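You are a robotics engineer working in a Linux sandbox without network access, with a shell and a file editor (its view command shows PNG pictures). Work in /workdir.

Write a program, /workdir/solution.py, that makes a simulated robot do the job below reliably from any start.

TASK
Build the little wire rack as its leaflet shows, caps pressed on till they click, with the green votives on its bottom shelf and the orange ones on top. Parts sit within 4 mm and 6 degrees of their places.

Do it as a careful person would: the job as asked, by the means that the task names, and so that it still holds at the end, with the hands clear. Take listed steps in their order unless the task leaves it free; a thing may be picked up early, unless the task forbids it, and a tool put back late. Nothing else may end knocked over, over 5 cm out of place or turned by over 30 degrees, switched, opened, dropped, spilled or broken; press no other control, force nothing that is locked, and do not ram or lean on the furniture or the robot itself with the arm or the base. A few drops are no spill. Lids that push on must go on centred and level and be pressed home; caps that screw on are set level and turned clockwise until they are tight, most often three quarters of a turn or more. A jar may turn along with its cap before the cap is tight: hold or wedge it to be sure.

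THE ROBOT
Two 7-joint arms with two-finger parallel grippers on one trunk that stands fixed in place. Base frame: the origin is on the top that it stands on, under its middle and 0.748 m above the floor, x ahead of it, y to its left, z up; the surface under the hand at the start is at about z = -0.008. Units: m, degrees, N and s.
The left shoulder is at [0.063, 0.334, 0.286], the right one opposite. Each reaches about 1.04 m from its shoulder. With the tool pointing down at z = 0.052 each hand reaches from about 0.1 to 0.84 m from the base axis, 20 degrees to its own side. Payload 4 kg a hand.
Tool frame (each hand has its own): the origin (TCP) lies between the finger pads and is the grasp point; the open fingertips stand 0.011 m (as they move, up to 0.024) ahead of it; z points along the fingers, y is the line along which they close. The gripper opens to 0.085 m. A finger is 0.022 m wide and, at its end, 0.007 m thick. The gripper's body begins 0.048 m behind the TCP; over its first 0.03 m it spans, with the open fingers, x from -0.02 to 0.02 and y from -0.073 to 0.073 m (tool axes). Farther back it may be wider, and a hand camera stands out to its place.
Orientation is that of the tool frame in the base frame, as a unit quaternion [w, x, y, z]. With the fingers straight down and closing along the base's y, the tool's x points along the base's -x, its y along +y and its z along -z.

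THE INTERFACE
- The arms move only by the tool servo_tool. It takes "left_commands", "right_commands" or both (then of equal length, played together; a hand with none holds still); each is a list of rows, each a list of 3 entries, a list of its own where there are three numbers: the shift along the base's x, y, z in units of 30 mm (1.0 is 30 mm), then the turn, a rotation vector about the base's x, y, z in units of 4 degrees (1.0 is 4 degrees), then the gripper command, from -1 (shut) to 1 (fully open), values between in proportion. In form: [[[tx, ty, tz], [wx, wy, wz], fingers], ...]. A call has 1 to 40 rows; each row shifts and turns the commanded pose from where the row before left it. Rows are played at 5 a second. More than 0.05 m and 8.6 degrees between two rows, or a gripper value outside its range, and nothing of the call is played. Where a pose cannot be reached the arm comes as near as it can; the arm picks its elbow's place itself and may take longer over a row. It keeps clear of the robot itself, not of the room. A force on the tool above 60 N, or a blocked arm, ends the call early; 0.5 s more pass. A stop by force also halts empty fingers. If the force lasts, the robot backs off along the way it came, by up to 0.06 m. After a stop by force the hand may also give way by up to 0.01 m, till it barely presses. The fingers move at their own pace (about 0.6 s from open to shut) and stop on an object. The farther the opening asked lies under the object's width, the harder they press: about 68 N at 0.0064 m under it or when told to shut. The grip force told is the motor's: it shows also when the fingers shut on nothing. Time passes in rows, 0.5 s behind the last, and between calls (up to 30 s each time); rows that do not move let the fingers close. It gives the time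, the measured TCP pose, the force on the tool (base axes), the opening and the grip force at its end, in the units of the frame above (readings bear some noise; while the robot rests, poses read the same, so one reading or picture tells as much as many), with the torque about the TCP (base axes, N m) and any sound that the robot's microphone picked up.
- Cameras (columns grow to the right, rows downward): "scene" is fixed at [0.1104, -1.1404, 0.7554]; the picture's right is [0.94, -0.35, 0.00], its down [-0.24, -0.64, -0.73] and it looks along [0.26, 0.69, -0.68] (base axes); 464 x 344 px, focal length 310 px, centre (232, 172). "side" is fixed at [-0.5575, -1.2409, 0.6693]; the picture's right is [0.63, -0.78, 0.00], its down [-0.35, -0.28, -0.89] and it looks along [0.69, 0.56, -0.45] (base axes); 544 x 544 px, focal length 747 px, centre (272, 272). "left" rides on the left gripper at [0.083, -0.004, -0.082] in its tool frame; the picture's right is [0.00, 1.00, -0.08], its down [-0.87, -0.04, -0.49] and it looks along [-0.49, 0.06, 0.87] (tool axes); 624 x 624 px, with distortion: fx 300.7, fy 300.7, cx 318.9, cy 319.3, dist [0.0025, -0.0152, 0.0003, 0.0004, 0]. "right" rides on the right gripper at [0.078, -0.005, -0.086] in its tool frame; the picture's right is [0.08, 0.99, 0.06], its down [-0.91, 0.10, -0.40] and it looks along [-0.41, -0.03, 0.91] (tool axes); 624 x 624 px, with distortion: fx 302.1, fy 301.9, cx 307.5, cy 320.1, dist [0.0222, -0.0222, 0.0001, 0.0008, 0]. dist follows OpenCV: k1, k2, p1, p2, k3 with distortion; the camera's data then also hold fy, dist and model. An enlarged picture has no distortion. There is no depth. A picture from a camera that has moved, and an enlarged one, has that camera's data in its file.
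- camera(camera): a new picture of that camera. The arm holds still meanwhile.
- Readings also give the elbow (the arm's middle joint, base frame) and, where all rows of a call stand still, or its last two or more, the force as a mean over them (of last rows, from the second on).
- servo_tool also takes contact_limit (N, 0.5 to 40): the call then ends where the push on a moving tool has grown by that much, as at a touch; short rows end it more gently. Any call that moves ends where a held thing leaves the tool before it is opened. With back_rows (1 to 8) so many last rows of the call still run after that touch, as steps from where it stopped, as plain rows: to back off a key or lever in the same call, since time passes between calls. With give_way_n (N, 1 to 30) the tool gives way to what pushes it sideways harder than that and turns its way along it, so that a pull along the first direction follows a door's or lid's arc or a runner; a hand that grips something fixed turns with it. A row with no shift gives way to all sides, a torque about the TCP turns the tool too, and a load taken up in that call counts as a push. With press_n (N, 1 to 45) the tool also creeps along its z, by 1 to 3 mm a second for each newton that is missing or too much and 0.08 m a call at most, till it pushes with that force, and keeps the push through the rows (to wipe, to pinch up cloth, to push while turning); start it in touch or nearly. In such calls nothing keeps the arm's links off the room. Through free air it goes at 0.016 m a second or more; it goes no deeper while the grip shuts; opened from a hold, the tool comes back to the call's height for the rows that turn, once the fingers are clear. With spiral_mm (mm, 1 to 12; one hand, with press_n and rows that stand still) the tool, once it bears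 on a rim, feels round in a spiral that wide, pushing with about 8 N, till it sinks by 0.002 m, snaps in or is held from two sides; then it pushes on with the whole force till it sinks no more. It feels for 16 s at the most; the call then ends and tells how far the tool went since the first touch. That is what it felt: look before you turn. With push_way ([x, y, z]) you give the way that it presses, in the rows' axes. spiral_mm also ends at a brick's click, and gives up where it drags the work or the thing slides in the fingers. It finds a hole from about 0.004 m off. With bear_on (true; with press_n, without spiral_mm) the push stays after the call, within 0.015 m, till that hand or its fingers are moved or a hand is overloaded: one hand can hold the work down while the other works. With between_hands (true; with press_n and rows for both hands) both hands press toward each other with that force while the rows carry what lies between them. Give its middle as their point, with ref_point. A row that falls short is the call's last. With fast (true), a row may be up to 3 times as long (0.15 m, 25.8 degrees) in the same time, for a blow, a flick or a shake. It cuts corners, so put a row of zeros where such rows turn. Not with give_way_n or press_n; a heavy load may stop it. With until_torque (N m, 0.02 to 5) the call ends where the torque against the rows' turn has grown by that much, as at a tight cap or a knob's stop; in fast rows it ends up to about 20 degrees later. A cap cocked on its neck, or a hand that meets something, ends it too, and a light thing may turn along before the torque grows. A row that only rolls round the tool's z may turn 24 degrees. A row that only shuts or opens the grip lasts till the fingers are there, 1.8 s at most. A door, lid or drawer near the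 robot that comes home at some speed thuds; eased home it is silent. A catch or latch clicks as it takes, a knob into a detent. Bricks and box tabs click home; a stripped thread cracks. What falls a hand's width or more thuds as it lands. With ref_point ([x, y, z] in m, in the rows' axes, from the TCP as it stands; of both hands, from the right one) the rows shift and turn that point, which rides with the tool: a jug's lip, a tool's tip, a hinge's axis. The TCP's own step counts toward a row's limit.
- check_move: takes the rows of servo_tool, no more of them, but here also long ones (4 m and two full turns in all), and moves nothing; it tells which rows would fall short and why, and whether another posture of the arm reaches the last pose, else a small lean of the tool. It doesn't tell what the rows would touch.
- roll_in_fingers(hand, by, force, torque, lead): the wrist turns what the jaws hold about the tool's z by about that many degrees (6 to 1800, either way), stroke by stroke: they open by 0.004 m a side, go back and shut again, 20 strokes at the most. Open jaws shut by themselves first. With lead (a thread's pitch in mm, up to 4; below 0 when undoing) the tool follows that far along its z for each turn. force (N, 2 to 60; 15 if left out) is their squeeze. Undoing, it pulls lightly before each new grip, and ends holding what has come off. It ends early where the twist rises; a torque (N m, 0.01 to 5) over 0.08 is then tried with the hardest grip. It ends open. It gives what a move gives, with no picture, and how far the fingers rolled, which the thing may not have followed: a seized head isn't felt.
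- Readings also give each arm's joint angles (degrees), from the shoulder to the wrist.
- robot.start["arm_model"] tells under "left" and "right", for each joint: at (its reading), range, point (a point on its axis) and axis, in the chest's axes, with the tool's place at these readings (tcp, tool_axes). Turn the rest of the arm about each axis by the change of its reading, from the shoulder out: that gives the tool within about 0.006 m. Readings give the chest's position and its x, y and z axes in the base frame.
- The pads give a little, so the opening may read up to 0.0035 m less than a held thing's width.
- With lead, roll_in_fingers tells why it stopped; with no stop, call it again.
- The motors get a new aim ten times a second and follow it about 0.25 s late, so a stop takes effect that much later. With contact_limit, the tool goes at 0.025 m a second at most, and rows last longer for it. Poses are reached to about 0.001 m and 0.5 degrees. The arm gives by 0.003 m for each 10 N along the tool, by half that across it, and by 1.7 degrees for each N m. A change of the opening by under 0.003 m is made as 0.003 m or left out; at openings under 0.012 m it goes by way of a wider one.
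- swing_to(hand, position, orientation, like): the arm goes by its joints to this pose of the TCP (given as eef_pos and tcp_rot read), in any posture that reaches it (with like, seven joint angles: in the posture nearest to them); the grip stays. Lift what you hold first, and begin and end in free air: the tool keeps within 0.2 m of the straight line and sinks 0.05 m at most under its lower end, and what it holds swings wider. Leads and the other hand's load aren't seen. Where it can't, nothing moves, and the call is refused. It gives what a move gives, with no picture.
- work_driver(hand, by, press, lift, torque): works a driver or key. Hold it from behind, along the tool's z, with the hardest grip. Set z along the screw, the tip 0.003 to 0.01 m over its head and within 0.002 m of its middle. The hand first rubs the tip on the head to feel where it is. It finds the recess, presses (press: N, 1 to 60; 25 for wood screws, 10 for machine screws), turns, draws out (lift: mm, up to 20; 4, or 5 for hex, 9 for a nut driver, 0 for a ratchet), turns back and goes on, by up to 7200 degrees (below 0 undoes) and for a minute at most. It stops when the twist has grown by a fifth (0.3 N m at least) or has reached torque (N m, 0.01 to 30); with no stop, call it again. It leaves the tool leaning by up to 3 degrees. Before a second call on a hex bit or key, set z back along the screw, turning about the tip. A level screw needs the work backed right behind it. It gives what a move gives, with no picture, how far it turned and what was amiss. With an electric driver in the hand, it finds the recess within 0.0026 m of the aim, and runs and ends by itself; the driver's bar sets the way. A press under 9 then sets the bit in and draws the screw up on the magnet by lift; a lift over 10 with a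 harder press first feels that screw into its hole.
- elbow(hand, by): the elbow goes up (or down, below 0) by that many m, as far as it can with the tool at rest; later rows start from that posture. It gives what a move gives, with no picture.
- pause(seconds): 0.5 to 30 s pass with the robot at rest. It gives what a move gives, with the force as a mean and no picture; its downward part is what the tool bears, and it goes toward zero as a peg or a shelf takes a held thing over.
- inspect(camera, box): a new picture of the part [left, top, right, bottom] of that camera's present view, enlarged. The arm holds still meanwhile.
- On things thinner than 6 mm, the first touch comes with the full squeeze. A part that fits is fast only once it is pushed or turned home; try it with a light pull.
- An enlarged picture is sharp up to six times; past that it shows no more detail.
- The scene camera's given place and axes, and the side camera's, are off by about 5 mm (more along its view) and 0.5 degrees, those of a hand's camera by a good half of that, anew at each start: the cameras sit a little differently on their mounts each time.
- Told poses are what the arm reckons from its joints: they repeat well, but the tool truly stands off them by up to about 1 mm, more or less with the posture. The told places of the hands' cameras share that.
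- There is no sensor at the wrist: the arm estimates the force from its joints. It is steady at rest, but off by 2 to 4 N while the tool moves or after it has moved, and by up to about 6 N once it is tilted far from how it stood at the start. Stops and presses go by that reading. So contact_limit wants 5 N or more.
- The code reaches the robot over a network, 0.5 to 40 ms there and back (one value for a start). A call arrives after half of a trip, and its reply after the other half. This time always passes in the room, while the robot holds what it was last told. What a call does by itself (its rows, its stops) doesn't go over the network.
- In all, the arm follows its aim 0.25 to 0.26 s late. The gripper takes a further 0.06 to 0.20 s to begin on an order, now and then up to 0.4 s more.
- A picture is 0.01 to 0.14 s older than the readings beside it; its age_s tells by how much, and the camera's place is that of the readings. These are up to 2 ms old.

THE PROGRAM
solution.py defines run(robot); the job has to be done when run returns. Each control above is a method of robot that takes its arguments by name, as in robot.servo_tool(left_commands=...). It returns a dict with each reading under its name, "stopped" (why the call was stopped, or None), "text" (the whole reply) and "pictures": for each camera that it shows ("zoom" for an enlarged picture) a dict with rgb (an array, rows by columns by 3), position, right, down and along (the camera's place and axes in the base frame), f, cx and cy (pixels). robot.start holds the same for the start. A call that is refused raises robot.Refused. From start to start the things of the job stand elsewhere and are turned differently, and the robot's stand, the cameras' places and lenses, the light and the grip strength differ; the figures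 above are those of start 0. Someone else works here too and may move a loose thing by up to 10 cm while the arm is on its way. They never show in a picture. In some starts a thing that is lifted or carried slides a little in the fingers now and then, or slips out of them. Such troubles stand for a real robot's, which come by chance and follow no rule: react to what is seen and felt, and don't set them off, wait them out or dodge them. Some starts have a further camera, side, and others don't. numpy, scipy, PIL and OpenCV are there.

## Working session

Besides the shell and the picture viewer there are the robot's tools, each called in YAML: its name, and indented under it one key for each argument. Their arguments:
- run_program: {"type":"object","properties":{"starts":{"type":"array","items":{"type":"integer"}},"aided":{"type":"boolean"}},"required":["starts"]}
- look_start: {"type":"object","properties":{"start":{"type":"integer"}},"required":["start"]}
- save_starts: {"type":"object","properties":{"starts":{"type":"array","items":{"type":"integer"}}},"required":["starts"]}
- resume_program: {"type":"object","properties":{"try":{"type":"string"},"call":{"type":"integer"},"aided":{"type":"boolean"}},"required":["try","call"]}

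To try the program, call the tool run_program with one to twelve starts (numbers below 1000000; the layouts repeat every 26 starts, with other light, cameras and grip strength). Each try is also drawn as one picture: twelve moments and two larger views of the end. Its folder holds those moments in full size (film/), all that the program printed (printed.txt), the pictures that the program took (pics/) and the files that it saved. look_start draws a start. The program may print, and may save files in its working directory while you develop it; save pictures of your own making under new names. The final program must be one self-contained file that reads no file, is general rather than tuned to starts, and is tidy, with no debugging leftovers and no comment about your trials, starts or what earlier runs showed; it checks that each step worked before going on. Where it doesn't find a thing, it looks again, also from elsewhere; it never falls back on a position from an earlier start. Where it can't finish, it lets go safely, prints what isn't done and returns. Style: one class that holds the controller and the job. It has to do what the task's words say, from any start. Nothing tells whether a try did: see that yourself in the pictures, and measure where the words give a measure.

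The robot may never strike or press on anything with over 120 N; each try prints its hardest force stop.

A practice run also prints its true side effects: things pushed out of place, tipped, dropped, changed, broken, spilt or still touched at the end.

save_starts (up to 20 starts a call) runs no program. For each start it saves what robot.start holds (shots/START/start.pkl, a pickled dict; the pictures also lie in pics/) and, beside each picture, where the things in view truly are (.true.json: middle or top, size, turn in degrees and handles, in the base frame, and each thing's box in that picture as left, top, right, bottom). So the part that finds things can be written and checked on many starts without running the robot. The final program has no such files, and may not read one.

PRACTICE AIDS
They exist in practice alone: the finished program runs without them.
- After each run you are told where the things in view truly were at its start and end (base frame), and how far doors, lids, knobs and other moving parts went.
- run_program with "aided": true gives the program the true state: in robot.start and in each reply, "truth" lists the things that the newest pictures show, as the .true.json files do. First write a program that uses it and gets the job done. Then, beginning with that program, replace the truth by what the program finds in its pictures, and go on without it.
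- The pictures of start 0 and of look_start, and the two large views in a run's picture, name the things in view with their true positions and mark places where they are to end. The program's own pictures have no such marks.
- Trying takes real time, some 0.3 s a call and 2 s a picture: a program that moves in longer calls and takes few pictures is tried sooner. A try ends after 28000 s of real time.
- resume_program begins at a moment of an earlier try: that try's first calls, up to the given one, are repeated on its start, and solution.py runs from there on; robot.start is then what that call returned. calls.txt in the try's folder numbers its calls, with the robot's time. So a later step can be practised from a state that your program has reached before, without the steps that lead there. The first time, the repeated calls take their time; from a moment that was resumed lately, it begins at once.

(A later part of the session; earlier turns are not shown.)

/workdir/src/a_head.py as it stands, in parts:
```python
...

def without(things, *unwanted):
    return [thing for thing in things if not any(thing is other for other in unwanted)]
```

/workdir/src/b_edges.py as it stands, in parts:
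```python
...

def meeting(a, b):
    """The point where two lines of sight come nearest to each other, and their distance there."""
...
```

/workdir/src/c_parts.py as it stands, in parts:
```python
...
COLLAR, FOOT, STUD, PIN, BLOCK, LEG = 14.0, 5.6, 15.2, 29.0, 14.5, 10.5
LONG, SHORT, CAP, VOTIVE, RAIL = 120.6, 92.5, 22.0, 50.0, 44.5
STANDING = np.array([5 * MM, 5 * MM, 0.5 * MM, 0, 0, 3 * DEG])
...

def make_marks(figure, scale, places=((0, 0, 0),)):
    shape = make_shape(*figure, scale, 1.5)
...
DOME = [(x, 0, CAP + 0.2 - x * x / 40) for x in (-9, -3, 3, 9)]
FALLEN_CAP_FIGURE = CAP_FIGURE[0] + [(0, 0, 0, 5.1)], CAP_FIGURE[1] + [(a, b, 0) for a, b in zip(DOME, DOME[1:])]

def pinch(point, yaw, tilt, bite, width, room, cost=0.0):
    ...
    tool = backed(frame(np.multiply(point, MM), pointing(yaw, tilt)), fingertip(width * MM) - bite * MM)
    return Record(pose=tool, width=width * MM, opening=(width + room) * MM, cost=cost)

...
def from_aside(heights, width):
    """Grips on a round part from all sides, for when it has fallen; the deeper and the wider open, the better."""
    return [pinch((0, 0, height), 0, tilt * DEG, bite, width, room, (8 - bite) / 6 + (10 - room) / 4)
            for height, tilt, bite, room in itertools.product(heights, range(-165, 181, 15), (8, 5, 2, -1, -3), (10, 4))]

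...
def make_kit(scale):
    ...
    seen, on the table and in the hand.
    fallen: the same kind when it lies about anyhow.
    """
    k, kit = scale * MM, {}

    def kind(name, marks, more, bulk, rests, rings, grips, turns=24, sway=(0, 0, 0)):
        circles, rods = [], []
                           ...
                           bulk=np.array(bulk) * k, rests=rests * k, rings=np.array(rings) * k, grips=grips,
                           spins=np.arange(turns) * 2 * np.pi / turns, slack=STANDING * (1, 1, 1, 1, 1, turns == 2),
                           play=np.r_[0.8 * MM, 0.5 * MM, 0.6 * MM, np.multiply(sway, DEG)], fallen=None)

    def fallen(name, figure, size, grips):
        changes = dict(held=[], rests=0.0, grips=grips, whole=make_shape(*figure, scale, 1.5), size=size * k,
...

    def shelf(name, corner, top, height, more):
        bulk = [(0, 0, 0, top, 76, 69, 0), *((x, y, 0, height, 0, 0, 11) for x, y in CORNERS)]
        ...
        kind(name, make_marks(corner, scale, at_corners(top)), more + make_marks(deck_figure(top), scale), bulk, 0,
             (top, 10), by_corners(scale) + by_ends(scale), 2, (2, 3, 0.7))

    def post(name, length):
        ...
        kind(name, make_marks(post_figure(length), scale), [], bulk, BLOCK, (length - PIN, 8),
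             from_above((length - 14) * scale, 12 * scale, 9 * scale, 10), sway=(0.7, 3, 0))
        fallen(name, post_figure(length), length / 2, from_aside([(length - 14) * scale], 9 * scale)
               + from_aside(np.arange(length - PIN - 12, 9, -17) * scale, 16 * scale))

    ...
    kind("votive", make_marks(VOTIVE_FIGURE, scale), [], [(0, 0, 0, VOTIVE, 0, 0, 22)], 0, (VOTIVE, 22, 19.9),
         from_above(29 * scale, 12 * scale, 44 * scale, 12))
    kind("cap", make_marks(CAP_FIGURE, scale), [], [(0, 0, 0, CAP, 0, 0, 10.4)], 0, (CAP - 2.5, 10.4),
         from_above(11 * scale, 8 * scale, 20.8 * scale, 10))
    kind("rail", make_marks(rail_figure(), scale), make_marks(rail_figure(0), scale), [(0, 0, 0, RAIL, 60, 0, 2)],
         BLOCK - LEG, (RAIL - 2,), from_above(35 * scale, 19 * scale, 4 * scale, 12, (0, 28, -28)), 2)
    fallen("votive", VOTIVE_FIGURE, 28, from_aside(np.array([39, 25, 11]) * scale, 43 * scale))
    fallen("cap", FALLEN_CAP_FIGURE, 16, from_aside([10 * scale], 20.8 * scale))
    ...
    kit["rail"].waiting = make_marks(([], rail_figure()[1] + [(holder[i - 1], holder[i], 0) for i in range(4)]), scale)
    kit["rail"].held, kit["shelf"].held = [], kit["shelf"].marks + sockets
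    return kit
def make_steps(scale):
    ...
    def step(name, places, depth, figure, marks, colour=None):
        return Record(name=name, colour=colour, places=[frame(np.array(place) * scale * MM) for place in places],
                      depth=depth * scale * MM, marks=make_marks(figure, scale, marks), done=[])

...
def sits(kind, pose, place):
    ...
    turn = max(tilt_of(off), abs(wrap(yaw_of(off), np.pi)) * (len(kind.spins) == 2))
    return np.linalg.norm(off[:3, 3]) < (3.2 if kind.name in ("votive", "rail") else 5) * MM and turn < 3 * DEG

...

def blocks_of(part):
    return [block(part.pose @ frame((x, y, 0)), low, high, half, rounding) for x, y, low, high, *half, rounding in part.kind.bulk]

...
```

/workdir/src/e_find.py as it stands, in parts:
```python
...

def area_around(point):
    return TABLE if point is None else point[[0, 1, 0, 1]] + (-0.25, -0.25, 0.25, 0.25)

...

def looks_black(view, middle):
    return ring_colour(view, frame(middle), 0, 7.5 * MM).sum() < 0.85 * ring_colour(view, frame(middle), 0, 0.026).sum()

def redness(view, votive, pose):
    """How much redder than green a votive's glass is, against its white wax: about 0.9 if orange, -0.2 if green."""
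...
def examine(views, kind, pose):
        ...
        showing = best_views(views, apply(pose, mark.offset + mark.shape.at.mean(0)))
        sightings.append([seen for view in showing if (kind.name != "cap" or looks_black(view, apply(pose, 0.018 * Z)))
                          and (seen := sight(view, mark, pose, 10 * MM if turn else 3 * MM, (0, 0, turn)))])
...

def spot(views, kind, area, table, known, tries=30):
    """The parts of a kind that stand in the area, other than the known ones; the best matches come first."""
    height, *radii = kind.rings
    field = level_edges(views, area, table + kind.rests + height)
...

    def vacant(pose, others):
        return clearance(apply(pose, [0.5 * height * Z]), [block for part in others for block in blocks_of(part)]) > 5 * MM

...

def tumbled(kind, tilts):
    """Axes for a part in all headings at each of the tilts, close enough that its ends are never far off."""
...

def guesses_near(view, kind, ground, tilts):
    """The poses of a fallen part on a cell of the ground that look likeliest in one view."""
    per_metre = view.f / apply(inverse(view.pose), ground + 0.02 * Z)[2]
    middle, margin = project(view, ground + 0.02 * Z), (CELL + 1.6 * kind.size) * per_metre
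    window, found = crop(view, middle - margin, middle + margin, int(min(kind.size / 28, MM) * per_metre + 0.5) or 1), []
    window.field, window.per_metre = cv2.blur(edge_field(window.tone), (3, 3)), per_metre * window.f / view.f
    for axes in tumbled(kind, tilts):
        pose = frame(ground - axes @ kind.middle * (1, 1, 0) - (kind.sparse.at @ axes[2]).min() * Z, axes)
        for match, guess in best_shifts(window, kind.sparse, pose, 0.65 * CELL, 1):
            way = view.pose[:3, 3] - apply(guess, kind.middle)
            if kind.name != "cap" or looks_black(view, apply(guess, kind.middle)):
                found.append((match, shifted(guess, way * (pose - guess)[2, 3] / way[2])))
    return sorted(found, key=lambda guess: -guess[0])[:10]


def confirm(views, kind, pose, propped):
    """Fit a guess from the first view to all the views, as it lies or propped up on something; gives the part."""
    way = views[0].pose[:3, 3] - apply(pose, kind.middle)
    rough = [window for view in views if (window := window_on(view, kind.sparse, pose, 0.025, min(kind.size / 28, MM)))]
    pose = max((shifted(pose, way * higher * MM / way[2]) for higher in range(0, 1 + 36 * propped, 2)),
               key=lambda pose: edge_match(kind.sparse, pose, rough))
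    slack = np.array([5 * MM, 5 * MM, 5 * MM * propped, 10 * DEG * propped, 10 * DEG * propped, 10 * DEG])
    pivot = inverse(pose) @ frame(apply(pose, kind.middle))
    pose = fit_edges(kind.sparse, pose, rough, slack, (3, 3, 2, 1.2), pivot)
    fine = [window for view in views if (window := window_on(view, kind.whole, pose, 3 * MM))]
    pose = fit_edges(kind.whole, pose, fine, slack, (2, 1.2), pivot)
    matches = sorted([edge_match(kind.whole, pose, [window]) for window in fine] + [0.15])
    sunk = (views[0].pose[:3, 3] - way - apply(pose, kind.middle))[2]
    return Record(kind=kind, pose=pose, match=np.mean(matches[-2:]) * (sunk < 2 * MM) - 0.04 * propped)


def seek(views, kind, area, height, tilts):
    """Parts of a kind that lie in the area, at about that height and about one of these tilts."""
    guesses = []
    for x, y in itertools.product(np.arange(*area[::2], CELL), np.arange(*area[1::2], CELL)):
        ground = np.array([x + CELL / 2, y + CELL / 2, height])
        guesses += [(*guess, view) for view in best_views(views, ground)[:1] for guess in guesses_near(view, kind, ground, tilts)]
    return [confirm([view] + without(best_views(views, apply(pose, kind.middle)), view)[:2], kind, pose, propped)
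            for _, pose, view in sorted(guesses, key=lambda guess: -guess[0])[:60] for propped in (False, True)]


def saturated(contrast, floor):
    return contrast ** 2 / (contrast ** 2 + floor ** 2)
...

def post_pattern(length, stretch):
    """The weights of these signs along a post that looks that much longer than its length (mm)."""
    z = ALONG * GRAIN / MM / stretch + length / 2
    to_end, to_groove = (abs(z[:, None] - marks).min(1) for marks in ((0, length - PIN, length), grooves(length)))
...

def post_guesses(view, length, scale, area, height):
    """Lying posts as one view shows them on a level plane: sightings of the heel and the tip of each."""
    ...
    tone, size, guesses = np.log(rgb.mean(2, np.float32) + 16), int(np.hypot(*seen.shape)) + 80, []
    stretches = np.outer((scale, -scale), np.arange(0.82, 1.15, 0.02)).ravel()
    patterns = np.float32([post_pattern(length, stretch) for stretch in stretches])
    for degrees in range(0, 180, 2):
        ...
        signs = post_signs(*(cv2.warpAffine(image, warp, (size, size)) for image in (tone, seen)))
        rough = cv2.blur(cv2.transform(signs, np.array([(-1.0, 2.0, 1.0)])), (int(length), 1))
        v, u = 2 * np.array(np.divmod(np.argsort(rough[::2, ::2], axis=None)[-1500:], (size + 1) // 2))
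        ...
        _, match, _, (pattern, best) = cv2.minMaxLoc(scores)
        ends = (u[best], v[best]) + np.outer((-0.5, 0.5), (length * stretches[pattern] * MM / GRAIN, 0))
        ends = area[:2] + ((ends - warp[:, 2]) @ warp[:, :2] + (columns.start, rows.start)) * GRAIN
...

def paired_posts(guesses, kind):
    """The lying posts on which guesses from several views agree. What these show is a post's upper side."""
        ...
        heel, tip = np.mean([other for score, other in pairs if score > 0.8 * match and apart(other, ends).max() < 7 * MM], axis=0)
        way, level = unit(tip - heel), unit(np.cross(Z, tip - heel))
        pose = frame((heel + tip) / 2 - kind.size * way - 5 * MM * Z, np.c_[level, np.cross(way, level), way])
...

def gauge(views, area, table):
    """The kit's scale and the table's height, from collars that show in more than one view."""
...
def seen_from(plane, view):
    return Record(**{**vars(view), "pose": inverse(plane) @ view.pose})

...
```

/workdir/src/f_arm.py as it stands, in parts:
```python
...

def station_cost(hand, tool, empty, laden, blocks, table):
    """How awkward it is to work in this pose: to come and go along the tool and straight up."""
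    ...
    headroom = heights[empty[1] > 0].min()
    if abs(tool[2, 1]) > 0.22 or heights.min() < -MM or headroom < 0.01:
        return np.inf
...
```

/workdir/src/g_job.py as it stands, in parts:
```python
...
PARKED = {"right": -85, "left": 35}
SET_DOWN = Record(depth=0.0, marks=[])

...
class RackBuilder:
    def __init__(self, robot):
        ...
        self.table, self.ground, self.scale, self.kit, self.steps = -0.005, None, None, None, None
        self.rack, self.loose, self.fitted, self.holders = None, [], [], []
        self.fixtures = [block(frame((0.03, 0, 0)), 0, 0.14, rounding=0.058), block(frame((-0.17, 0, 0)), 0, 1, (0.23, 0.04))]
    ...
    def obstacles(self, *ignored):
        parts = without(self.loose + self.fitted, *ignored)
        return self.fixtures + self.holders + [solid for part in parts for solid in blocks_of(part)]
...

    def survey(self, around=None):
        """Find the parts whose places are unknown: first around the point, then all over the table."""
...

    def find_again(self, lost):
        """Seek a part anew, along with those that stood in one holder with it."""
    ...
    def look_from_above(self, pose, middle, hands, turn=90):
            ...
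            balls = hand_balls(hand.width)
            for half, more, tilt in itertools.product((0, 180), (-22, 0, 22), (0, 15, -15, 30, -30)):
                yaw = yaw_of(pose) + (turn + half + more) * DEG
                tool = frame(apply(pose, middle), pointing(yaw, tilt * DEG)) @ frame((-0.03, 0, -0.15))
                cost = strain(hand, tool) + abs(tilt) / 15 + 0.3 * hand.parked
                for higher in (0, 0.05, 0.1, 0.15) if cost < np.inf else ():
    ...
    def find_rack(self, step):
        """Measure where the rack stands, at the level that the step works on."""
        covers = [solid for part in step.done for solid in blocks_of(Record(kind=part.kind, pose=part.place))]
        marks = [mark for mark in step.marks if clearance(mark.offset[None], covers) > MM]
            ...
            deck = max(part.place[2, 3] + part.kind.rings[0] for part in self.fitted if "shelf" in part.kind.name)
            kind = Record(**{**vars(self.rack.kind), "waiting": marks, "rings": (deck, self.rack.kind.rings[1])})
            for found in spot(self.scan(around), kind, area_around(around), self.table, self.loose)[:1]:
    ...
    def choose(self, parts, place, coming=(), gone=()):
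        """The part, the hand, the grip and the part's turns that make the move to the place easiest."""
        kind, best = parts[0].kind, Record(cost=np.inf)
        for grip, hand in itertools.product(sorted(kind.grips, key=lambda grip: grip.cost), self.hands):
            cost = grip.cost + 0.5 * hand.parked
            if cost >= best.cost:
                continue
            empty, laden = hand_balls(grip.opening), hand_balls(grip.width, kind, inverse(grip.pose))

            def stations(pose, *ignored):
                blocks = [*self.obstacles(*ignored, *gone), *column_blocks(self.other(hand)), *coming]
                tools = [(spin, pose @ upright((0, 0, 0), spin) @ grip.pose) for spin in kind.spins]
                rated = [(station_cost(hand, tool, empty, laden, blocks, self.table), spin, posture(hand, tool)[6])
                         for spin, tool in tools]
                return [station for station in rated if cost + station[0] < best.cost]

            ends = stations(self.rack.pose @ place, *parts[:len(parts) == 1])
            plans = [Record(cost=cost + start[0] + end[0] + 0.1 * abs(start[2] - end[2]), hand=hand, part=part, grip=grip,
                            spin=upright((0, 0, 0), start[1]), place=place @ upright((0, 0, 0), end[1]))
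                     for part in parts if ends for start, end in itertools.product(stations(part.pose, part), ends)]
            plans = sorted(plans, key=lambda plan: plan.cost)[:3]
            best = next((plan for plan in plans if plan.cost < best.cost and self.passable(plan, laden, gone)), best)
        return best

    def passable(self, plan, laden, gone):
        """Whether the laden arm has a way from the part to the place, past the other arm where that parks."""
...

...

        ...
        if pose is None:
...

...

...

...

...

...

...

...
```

```bash
cd /workdir && cp -r src src_v2 && python - <<'E'
from sub import *
P,F,A,J='src/c_parts.py','src/e_find.py','src/f_arm.py','src/g_job.py'
# ---- parts
sub(P,'FALLEN_CAP_FIGURE = CAP_FIGURE[0] + [(0, 0, 0, 5.1)], CAP_FIGURE[1] +','''GLEAM = [((x, y, 2), (x, y, CAP - 6), 0) for x, y in ((-4.5, 9.5), (0, 10.5), (4.5, 9.5))]
FALLEN_CAP_FIGURE = CAP_FIGURE[0] + [(0, 0, 0, 5.1)], CAP_FIGURE[1] + GLEAM +''')
sub(P,'LONG, SHORT, CAP, VOTIVE, RAIL = 120.6, 92.5, 22.0, 50.0, 44.5','LONG, SHORT, CAP, VOTIVE, RAIL, HOLDER = 120.6, 92.5, 22.0, 50.0, 44.5, 42.2')
sub(P,'def make_marks','''def oblong(left, front, right, back, z):
    corners = [(left, front, z), (right, front, z), (right, back, z), (left, back, z)]
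    return [(corners[index - 1], corners[index], 0) for index in range(4)]


def make_marks''')
sub(P,'return Record(pose=tool, width','return Record(pose=tool, point=point, width')
sub(P,'''(8 - bite) / 6 + (10 - room) / 4)
            for height, tilt, bite, room in itertools.product(heights, range(-165, 181, 15), (8, 5, 2, -1, -3), (10, 4))]''','''(8 - bite) / 6 + (13 - room) / 5)
            for height, tilt, bite, room in itertools.product(heights, range(-165, 181, 15), (8, 5, 2, -1, -3), (13, 5))]''')
sub(P,'''    fallen: the same kind when it lies about anyhow.
''','''    chance: the match that look-alikes reach. fallen: the same kind when it lies about anyhow.
''')
sub(P,'def kind(name, marks, more, bulk, rests, rings, grips, turns=24','def kind(name, marks, more, bulk, rests, rings, grips, chance, turns=24')
sub(P,'np.multiply(sway, DEG)], fallen=None)','np.multiply(sway, DEG)], chance=chance, fallen=None)')
between(P,'    def fallen(name','    def shelf(name','''    def fallen(name, figure, length, size, grips, chance):
        kit[name].fallen = amended(kit[name], waiting=[], held=[], rests=0.0, grips=grips, chance=chance, length=length,
                                   size=size * k, middle=length / 2 * k * Z, whole=make_shape(*figure, scale, 1.5),
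                                   sparse=make_shape(*figure, scale, size / 12))

''')
sub(P,'by_ends(scale), 2, (2, 3, 0.7))','by_ends(scale), 0.48, 2, (2, 3, 0.7))')
sub(P,'9 * scale, 10), sway','9 * scale, 10), 0.38, sway')
sub(P,'post_figure(length), length / 2, from_aside','post_figure(length), length, length / 2, from_aside')
sub(P,'* scale, 16 * scale))','* scale, 16 * scale), 0.38)')
sub(P,'44 * scale, 12))','44 * scale, 12), 0.55)')
sub(P,'20.8 * scale, 10))','20.8 * scale, 10), 0.52)')
sub(P,'(0, 28, -28)), 2)','(0, 28, -28)), 0.44, 2)')
between(P,'    fallen("votive"','    kit["rail"].held','''    fallen("votive", VOTIVE_FIGURE, VOTIVE, 28, from_aside(np.array([39, 25, 11]) * scale, 43 * scale), 0.5)
    fallen("cap", FALLEN_CAP_FIGURE, CAP, 16, from_aside([10 * scale], 20.8 * scale), 0.42)
    fallen("rail", rail_figure(0), RAIL, 60, kit["rail"].grips, 0.45)
    kit["rail"].waiting = make_marks(([], rail_figure()[1] + oblong(-80, -15, 80, 55, LEG)), scale)
''')
sub(P,'''    return np.linalg.norm(off[:3, 3]) < (3.2 if kind.name in ("votive", "rail") else 5) * MM and turn < 3 * DEG''',
'''    allowed = {"votive": 3.2, "rail": (7, 3.2, 3.2)}.get(kind.name, 5)
    return np.linalg.norm(off[:3, 3] / MM / allowed) < 1 and turn < 3 * DEG''')
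sub(P,'def blocks_of(part):\n    return [block(part.pose @ frame((x, y, 0)), low, high, half, rounding) for x, y, low, high, *half, rounding in part.kind.bulk]',
'def blocks_of(*parts):\n    return [block(part.pose @ frame((x, y, 0)), low, high, half, rounding)\n            for part in parts for x, y, low, high, *half, rounding in part.kind.bulk]')
sub('src/a_head.py','def without','''def amended(record, **changes):
    return Record(**{**vars(record), **changes})


def without''')
# ---- finding
between(F,'def looks_black','def redness','''def darkness(view, middle, inner, outer):
    """How dark it is on a ring round the middle, against a wider ring (radii in mm)."""
    return 1 - ring_colour(view, frame(middle), 0, inner * MM).sum() / ring_colour(view, frame(middle), 0, outer * MM).sum()


def looks_black(view, middle):
    return darkness(view, middle, 7.5, 26) > 0.15


def looks_domed(view, pose):
    """Whether a cap's black top shows there, and not its bore."""
    return looks_black(view, apply(pose, 0.02 * Z)) and darkness(view, apply(pose, 0.022 * Z), 2, 7.5) < 0.3


''')
sub(F,'looks_black(view, apply(pose, 0.018 * Z)))','looks_domed(view, pose))')
between(F,'def spot(','    height, *radii','''def vacant(part, others):
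    middle = apply(part.pose, [part.kind.rings[0] / 2 * Z])
    return clearance(middle, blocks_of(*others)) > 4 * MM


def margin(part):
    return part.match - part.kind.chance


def likeliest(candidates, known):
    """The candidates that lie neither in a known part nor in a better candidate; the best come first."""
    found = []
    for part in sorted(candidates, key=margin, reverse=True):
        found += [part] if vacant(part, known + found) else []
    return found


def spot(views, kind, area, table, known, tries=30):
    """The parts of a kind that stand in the area, other than the known ones; the best matches come first."""
''')
between(F,'\n    def vacant(pose, others)','def tumbled','''    checked = []
    for pixel, yaw in guesses:
        pose = upright(np.append(area[:2] + pixel * GRAIN, table + kind.rests), yaw)
        new = not radii or all(apart(pose[:3, 3], part.pose[:3, 3]) > 5 * MM for part in checked)
        if new and vacant(Record(kind=kind, pose=pose), known):
            checked.append(examine(views, kind, pose))
    return likeliest(checked, known)


def holder_of(views, post, scale):
    """The square block that a post stands on, or None."""
    mark, = make_marks(([], oblong(-HOLDER, -HOLDER, HOLDER, HOLDER, 0)), scale)
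    tries = [sight(view, mark, upright(post.pose[:3, 3], yaw), 0.036, (0, 0, 2 * DEG))
             for view in best_views(views, post.pose[:3, 3])[:2] for yaw in np.arange(0, 90, 3) * DEG]
    for seen in sorted((seen for seen in tries if seen and seen.match > 0.45), key=lambda seen: -seen.match):
        pose = frame(at_height(seen.eye, seen.point, post.pose[2, 3]), seen.pose[:3, :3])
        return block(pose, -post.kind.rests, 0, [HOLDER * scale * MM] * 2)
    return None


''')
sub('src/b_edges.py','def meeting','''def at_height(eye, point, height):
    """The point moved along its line of sight to that height."""
    return eye + (point - eye) * (height - eye[2]) / (point - eye)[2]


def meeting''')
between(F,'def guesses_near','def saturated','''def guesses_near(view, kind, ground, tilts):
    """The poses of a fallen part on a cell of the ground that look likeliest in one view, each with its match."""
    per_metre = view.f / apply(inverse(view.pose), ground + 0.02 * Z)[2]
    pixel, half = project(view, ground + 0.02 * Z), (CELL + 1.6 * kind.size) * per_metre
    window, found = crop(view, pixel - half, pixel + half, int(min(kind.size / 28, MM) * per_metre + 0.5) or 1), []
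    window.field, window.per_metre = cv2.blur(edge_field(window.tone), (3, 3)), per_metre * window.f / view.f
    for axes in tumbled(kind, tilts):
        pose = resting(kind, ground, axes)
        for match, guess in best_shifts(window, kind.sparse, pose, 0.65 * CELL, 1):
            middle = at_height(view.pose[:3, 3], apply(guess, kind.middle), apply(pose, kind.middle)[2])
            if kind.name != "cap" or looks_black(view, middle):
                found.append((match, frame(middle - axes @ kind.middle, axes)))
    return sorted(found, key=lambda guess: -guess[0])[:16]


def confirm(views, kind, pose, propped):
    """Fit a guess from the first view to all the views, as it lies or propped up on something; gives the part."""
    middle = apply(pose, kind.middle)
    way = views[0].pose[:3, 3] - middle
    rough = [window for view in views if (window := window_on(view, kind.sparse, pose, 0.025, min(kind.size / 28, MM)))]
    pose = max((shifted(pose, way * higher * MM / way[2]) for higher in range(0, 1 + 36 * propped, 2)),
               key=lambda pose: edge_match(kind.sparse, pose, rough))
    slack = np.array([5 * MM, 5 * MM, 5 * MM * propped, 10 * DEG * propped, 10 * DEG * propped, 10 * DEG])
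    pivot = inverse(pose) @ frame(apply(pose, kind.middle))
    pose = fit_edges(kind.sparse, pose, rough, slack, (3, 3, 2, 1.2), pivot)
    fine = [window for view in views if (window := window_on(view, kind.whole, pose, 3 * MM))]
    pose = fit_edges(kind.whole, pose, fine, slack, (2, 1.2), pivot)
    matches = sorted([edge_match(kind.whole, pose, [window]) for window in fine] + [0.15])
    possible = (apply(pose, kind.middle)[2] > middle[2] - 2 * MM
                and (kind.name != "cap" or all(looks_black(view, apply(pose, kind.middle)) for view in views[:2])))
    return Record(kind=kind, pose=pose, match=np.mean(matches[-2:]) * possible - 0.04 * propped)


def seek(views, kind, area, height, tilts):
    """Fallen parts of a kind in the area, on ground of that height and at about one of these tilts."""
    if "post" in kind.name:
        return list(paired_posts([ends for view in views for ends in post_guesses(view, kind, area, height + 0.015)], kind, height))
    cells = []
    for x, y in itertools.product(np.arange(*area[::2], CELL), np.arange(*area[1::2], CELL)):
        ground = np.array([x + CELL / 2, y + CELL / 2, height])
        cells += [(view, guesses) for view in best_views(views, ground)[:1] if (guesses := guesses_near(view, kind, ground, tilts))]
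    return [confirm([view] + without(best_views(views, apply(pose, kind.middle)), view)[:2], kind, pose, propped)
            for view, guesses in sorted(cells, key=lambda cell: -cell[1][0][0])[:20]
            for match, pose in guesses if match > 0.75 * guesses[0][0] for propped in (False, True)]


''')
sub(F,'def guesses_near','''def resting(kind, ground, axes):
    """The pose of a fallen part that lies with its middle over a point of the ground."""
    return frame(ground - axes @ kind.middle * (1, 1, 0) - (kind.sparse.at @ axes[2]).min() * Z, axes)


def guesses_near''')
sub(F,'def post_guesses(view, length, scale, area, height):','def post_guesses(view, kind, area, height):')
sub(F,'''    stretches = np.outer((scale, -scale), np.arange(0.82, 1.15, 0.02)).ravel()
    patterns = np.float32([post_pattern(length, stretch) for stretch in stretches])''','''    halves = np.outer((1, -1), np.arange(0.82, 1.15, 0.02)).ravel() * kind.size / GRAIN
    patterns = np.float32([post_pattern(kind.length, half) for half in halves])''')
sub(F,'(int(length), 1))','(int(kind.length), 1))')
sub(F,'np.outer((-0.5, 0.5), (length * stretches[pattern] * MM / GRAIN, 0))','np.outer((-1, 1), (halves[pattern], 0))')
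sub(F,'''def post_pattern(length, stretch):
    """The weights of these signs along a post that looks that much longer than its length (mm)."""
    z = ALONG * GRAIN / MM / stretch + length / 2''','''def post_pattern(length, half):
    """The weights of these signs along a post of that length (mm) whose tip is half pixels from its middle."""
    z = (ALONG / half + 1) * length / 2''')
sub(F,'def paired_posts(guesses, kind):','def paired_posts(guesses, kind, ground):')
between(F,'''        way, level = unit(tip - heel)''','def gauge','''        middle, way, radius = (heel + tip) / 2 - 5 * MM * Z, tip - heel, kind.rings[1]
        if middle[2] < ground + radius + 3.5 * MM:
            middle[2], way[2] = ground + radius, 0
        axes = unit([np.cross(Z, way), np.cross(way, np.cross(Z, way)), way]).T
        yield Record(kind=kind, pose=frame(middle - axes @ kind.middle, axes), match=match)


''')
sub(F,'Record(**{**vars(view), "pose": inverse(plane) @ view.pose})','amended(view, pose=inverse(plane) @ view.pose)')
# ---- job
sub(J,'SET_DOWN = Record(depth=0.0, marks=[])','SET_DOWN = Record(depth=0.0, leeway=0.01, marks=[])')
sub(P,'depth=depth * scale * MM, marks','depth=depth * scale * MM, leeway=4.2 * MM, marks')
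sub(J,'self.rack, self.loose, self.fitted, self.holders = None, [], [], []','self.rack, self.loose, self.fitted, self.holders, self.phantoms = None, [], [], [], []')
between(J,'        parts = without(self.loose + self.fitted, *ignored)','    def fly','''        return self.fixtures + self.holders + blocks_of(*without(self.loose + self.fitted, *ignored))

''')
between(J,'    def survey','    def find_again','''    def note_holders(self, views, parts):
        """The blocks that posts and rails wait on stay in the way after these have left them."""
        blocks, k = [], self.scale * MM
        for part in parts:
            if not part.kind.rests or abs(part.pose[2, 3] - self.table - part.kind.rests) > 3 * MM:
                continue
            if part.kind.name == "rail":
                blocks.append(block(part.pose @ frame(20 * k * Y), -part.kind.rests, LEG * k, (81 * k, 36 * k)))
                continue
            if clearance(part.pose[None, :3, 3], blocks) > 4 * MM:
                blocks.append(holder_of(views, part, self.scale) or block(part.pose, -part.kind.rests, 0, rounding=0.02))
            blocks.append(block(part.pose, 0, STUD * k, rounding=5 * MM))
        self.holders += blocks

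    def candidates(self, views, kind, around):
        """What may be the missing parts of a kind: standing as at the start or, once work has begun, anyhow."""
        area, known = area_around(around), self.loose + self.fitted
        found = spot(views, kind, area, self.table, known)
        if not self.rack or sum(margin(part) > 0.15 for part in found) >= self.missing(kind.name):
            return found
        step = next(step for step in self.steps if len(step.done) < len(step.places))
        deck, top = (self.rack.pose @ step.places[0])[2, 3], area_around(self.rack.pose[:3, 3], 0.14)
        for where, level in (area, self.table + BLOCK * self.scale * MM * (not kind.rests)), (top, deck):
            found += spot(views, amended(kind, waiting=kind.marks), where, level - kind.rests, known)
        for where, level in ((area, self.table), (top, deck)) if kind.fallen else ():
            found += seek(views, kind.fallen, where, level, (90, 180) if around is None else range(15, 181, 15))
        for part in found:
            part.match -= 0.1 * sum(apart(part.pose[:3, 3], point) < 0.008 for point in self.phantoms)
        return [part for part in likeliest(found, known) if clearance(part.pose[None, :3, 3], self.fixtures) > -5 * MM]

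    def survey(self, around=None):
        """Find the parts whose places are unknown: first around the point, then all over the table."""
        for around, needed in (around, 0.05), (None, 0), (around, -0.04), (None, -0.08):
            views = self.scan(around)
            if not self.kit:
                self.size_up(views)
            for name in filter(self.missing, COUNTS if self.kit else ()):
                found = [part for part in self.candidates(views, self.kit[name], around)[:self.missing(name)] if margin(part) > needed]
                self.loose += found
                self.note_holders(views, found)
            del views
            if not any(map(self.missing, COUNTS)):
                return

''')
sub(F,'''def area_around(point):
    return TABLE if point is None else point[[0, 1, 0, 1]] + (-0.25, -0.25, 0.25, 0.25)''','''def area_around(point, half=0.25):
    return TABLE if point is None else point[[0, 1, 0, 1]] + (-half, -half, half, half)''')
sub(J,'''            for half, more, tilt in itertools.product((0, 180), (-22, 0, 22), (0, 15, -15, 30, -30)):
                yaw = yaw_of(pose) + (turn + half + more) * DEG''','''            for half, more, tilt in itertools.product((0, 180), range(-66, 90, 22), (0, 15, -15, 30, -30)):
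                yaw = yaw_of(pose) + (turn + half + more) * DEG''')
sub(J,'abs(tilt) / 15 + 0.3 * hand.parked','abs(tilt) / 15 + max(abs(more) - 22, 0) / 8 + 0.3 * hand.parked')
sub(J,'''        covers = [solid for part in step.done for solid in blocks_of(Record(kind=part.kind, pose=part.place))]''','''        covers = blocks_of(*(amended(part, pose=part.place) for part in step.done))''')
sub(J,'''Record(**{**vars(self.rack.kind), "waiting": marks, "rings": (deck, self.rack.kind.rings[1])})''','''amended(self.rack.kind, waiting=marks, rings=(deck, self.rack.kind.rings[1]))''')
between(J,'        kind, best = parts[0].kind','    def passable','''        kind, best = parts[0].kind, Record(cost=np.inf)
        for hand in sorted(self.hands, key=lambda hand: hand.parked):
            others = [*column_blocks(self.other(hand)), *coming]
            sites = [Record(pose=part.pose, blocks=self.obstacles(part, *gone) + others) for part in parts]
            goal = Record(pose=self.rack.pose @ place, blocks=self.obstacles(*parts[:len(parts) == 1], *gone) + others)
            for grip in sorted(kind.grips, key=lambda grip: grip.cost):
                cost = grip.cost + 0.5 * hand.parked
                if cost >= best.cost or not (handy_turns(kind, grip, goal.pose) and handy_turns(kind, grip, sites[0].pose)):
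                    continue
                empty, laden = hand_balls(grip.opening), hand_balls(grip.width, kind, inverse(grip.pose))

                def stations(site):
                    tools = [(turn, site.pose @ turn @ grip.pose) for turn in handy_turns(kind, grip, site.pose)]
                    rated = [(station_cost(hand, tool, empty, laden, site.blocks, self.table), turn, posture(hand, tool)[6])
                             for turn, tool in tools]
                    return [station for station in rated if cost + station[0] < best.cost]

                starts = [(part, start) for part, site in zip(parts, sites) for start in stations(site)]
                plans = [Record(cost=cost + start[0] + end[0] + 0.1 * abs(start[2] - end[2]), hand=hand, part=part, grip=grip,
                                spin=start[1], place=place @ end[1]) for end in starts and stations(goal) for part, start in starts]
                plans = sorted(plans, key=lambda plan: plan.cost)[:3]
                best = next((plan for plan in plans if plan.cost < best.cost and self.passable(plan, laden, gone)), best)
        return best

    def first_plan(self, parts, places):
        return next((plan for place in places if (plan := self.choose(parts, place)).cost < np.inf), None)

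''')
sub(A,'def station_cost','''def handy_turns(kind, grip, pose):
    """The turns of a part with which the fingers come from above and close along a level line."""
    ups = pose[2] @ kind.spins @ grip.pose
    return list(kind.spins[(abs(ups[:, 1]) < 0.22) & (ups[:, 2] < -0.4)])


def station_cost''')
sub(A,'abs(tool[2, 1]) > 0.22 or ','')
sub(P,'spins=np.arange(turns) * 2 * np.pi / turns, slack','spins=np.array([upright((0, 0, 0), turn * 2 * np.pi / turns) for turn in range(turns)]),\n                           slack')
between(J,'    def locate','        tool, hand.grip, hand.opening','''    def locate(self, hand, part, marks, needed=1):
        pose = self.measure(hand, marks, part.pose, 8 * MM, part.kind.slack * (1, 1, 4 if needed > 1 else 1, 1, 1, 1), needed)
        if pose is None:
            self.phantoms.append(part.pose[:3, 3])
            raise Setback(f"a {part.kind.name} is not where it should be")
        return pose

    def look_at(self, hand, part, marks, turn=90):
        self.look_from_above(part.pose, part.kind.whole.at.mean(0), [hand], turn)
        return self.locate(hand, part, marks, min(len(marks), 3))

    def approach(self, hand, part, station):
        """Bring the hand before the part, and measure from close by where that stands."""
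        kind = part.kind
        if kind.waiting and len(kind.spins) == 2:
            part.pose = self.look_at(hand, part, kind.waiting)
        self.travel(hand, backed(part.pose @ station))
        if kind.waiting:
            pose = self.locate(hand, part, kind.held or kind.waiting)
            if len(kind.spins) > 2:
                part.pose = pose
            elif apart((pose @ station)[:3, 3], (part.pose @ station)[:3, 3]) > 2.5 * MM:
                raise Setback(f"a {kind.name} has moved")

    def pick(self, plan):
        hand, part, grip, kind = plan.hand, plan.part, plan.grip, plan.part.kind
        station = plan.spin @ grip.pose
        self.approach(hand, part, station)
''')
sub(J,'''            raise Setback(f"the fingers met something''','''            for other in kind.grips:
                other.cost += 2 * (other.point == grip.point)
            raise Setback(f"the fingers met something''')
between(J,'    def seat','    def put(','''    def seat(self, hand, tool, step):
        """Lower the held part till it bears, feeling round if it catches; tells whether the tool got to the pose."""
        def proud():
            return (hand.tool - tool)[2, 3]

        self.move(hand, shifted(tool, (step.depth + 0.04) * Z), step=0.008)
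        for gap in step.leeway + 0.008, step.leeway:
            if not self.move(hand, shifted(tool, (step.depth + gap) * Z), step=0.004, contact_limit=8):
                return False
        free, lowest = hand.force[2], tool[2, 3] - step.leeway - 3 * MM
        bears = self.touch_down(hand, lowest)
        if step.depth and proud() > 3 * MM:
            self.move(hand, rest=5, press_n=10, spiral_mm=3, push_way=[0, 0, -1])
            bears = proud() > -3 * MM and self.touch_down(hand, lowest)
        if bears and proud() < step.depth - 3 * MM:
            self.press(hand, free + 15, lambda: proud() < 1.5 * MM)
        return bears and abs(proud() + 0.7 * MM) < step.leeway

    def sound(self, hand, step, place):
        """Measure how high a rail sits in the fingers, by standing it on the deck beside its sockets."""
        tool = self.rack.pose @ shifted(place, (5 * MM, -0.3 * place[1, 3], step.depth)) @ inverse(hand.hold)
        self.move(hand, shifted(tool, 0.035 * Z), step=0.008)
        if self.touch_down(hand, tool[2, 3] - 0.015):
            hand.hold = inverse(shifted(tool, (hand.tool - tool)[2, 3] * Z)) @ tool @ hand.hold

''')
sub(J,'''            tool = self.rack.pose @ place @ inverse(hand.hold) @ frame((not seen) * aside * X)
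            if self.seat(hand, tool, step.depth):''','''            if kind.name == "rail":
                self.sound(hand, step, place)
            tool = self.rack.pose @ place @ inverse(hand.hold) @ frame((not seen) * aside * X)
            if self.seat(hand, tool, step):''')
sub(J,'Record(depth=STUD * MM * bool(plan.part.kind.rests), marks=[])','amended(SET_DOWN, depth=STUD * MM * bool(plan.part.kind.rests))')
sub(J,'inverse(hand.hold), step.depth)\n                break','inverse(hand.hold), step)\n                break')
between(J,'    def carry','    # ------------------------------------------------------------ the steps','''    def check(self, hand, part):
        """See that the part sits in its place; in doubt, look again from elsewhere."""
        for turn in (0, 90, 45) if len(part.kind.spins) > 2 else (90, 45):
            with contextlib.suppress(Setback):
                pose = self.look_at(hand, part, part.kind.marks, turn) if turn else self.locate(hand, part, part.kind.marks)
                if sits(part.kind, pose, part.pose):
                    return
        raise Setback(f"a {part.kind.name} is off its place")

    def carry(self, plan, step=SET_DOWN):
        """Take the part to the place, and check that it sits there; tells whether it does."""
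        hand, part = plan.hand, plan.part
        try:
            self.pick(plan)
            self.clicked = False
            self.put(hand, step, plan.place)
            self.release(hand)
            part.place, part.pose = plan.place, self.rack.pose @ plan.place
            if part.kind.name == "cap" and step.depth:
                if not self.clicked:
                    self.click(hand, part)
                return True
            if part.kind.waiting or step is not SET_DOWN:
                self.check(hand, part)
                return True
        except Setback as setback:
            print(f"Setback: {setback}; looking again.")
            self.put_back(plan)
        self.find_again(part)
        return False

    def stand_up(self, part):
        """Stand a fallen part on a free place or, where one move can't do that, lay it there so that the next can."""
        kind, places = part.kind, self.free_places()
        beds = ((place, place @ resting(kind, np.zeros(3), rot(yaw * DEG * Z) @ rot(90 * DEG * X)))
                for place in places[:3] for yaw in (90, 270, 0, 180))
        beds = (bed for place, bed in beds if self.choose([amended(part, pose=self.rack.pose @ bed)], place, gone=[part]).cost < np.inf)
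        plan = self.first_plan([part], itertools.chain(places, beds))
        if plan:
            self.carry(plan)
        else:
            self.phantoms.append(part.pose[:3, 3])
            self.find_again(part)

''')
between(J,'    def waiting_for','    def cost_later','''    def waiting_for(self, step):
        return [part for part in self.loose if part.kind.name == step.name and part.kind.waiting
                and (not step.colour or (part.redness > 0.2) == (step.colour == "orange"))]

''')
sub(J,'''        coming = [solid for step in steps for place in step.places
                  for solid in blocks_of(Record(kind=self.kit[step.name], pose=self.rack.pose @ place))]''','''        coming = blocks_of(*(Record(kind=self.kit[step.name], pose=self.rack.pose @ place) for step in steps for place in step.places))''')
sub(J,'''                plans = (self.choose(shut_in, place) for place in self.free_places() if shut_in)
                plan = next((plan for plan in plans if plan.cost < np.inf), None)
''','''                plan = shut_in and self.first_plan(shut_in, self.free_places())
''')
between(J,'    def fit(','    def prepare','''    def plan_for(self, step, place):
        """The easiest move; of the two shelves, the one goes first that the rack would hem in more."""
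        parts = self.waiting_for(step)
        if not parts:
            raise Setback(f"no {step.name} is to be seen")
        if step is self.steps[2]:
            plan = min((self.choose([part], place) for part in parts),
                       key=lambda plan: plan.cost - self.cost_later(plan.part, self.steps[4].places[0], self.steps[:4]))
        else:
            in_the_way = [part for part in parts if (abs(apply(inverse(self.rack.pose), part.pose[:3, 3])[:2]) < (0.135, 0.085)).all()]
            plan = self.choose(in_the_way[:1] or parts, place)
        if plan.cost == np.inf:
            raise Setback(f"no hand can bring a {step.name} to its place")
        return plan

    def fit(self, step, place):
        """Get a part into this place of the rack."""
        for attempt in range(14):
            fallen = [part for part in self.loose if not part.kind.waiting]
            if fallen:
                self.stand_up(fallen[0])
                continue
            if attempt or not step.done:
                self.find_rack(step)
            plan = self.plan_for(step, place)
            if self.carry(plan, step):
                return plan.part
        raise Setback(f"a {step.name} could not be fitted")

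''')
E
sh mk.sh
```

```text
(no output)
```

```bash
cd /workdir && ls && wc -l src/*.py && cat mk.sh
```

```text
E0.pkl
base.py
c1.py
cal.pkl
caps.pkl
cfg.txt
d1.py
d2.py
d2.sh
d3.py
d4.py
d5.py
d6.py
d7.py
d8.py
d9.py
dbg.py
dd.py
dev.py
ds.py
e1.py
e2.py
e3.py
e4.py
f1.py
f2.py
f3.py
fl.py
found
g1.py
g2.py
g3.py
h1.py
h2.py
kin0.py
lay.py
lf1.py
lf2.py
lg.sh
like.py
log.txt
m1.py
m2.py
m3.py
m4.py
m5.py
mk.sh
mont.py
ov.sh
p1.py
p2.py
p3.py
p4.py
p5.py
pics
plotlay.py
q1.py
q2.py
rp.py
runs
s1.py
s2.py
s3.py
s4.py
s5.py
shots
solution.py
src
src_v1
src_v2
start0
sub.py
sv.py
t0.py
t1.py
t2.py
t3.py
t4.py
v
vis0.py
   80 src/a_head.py
  281 src/b_edges.py
  219 src/c_parts.py
   72 src/d_hand.py
  411 src/e_find.py
  150 src/f_arm.py
  616 src/g_job.py
 1829 total
cd /workdir; if [ "$1" = final ]; then cat src/*.py > solution.py; else cat src/*.py dbg.py $1 > solution.py; fi; python -c "import solution"
```

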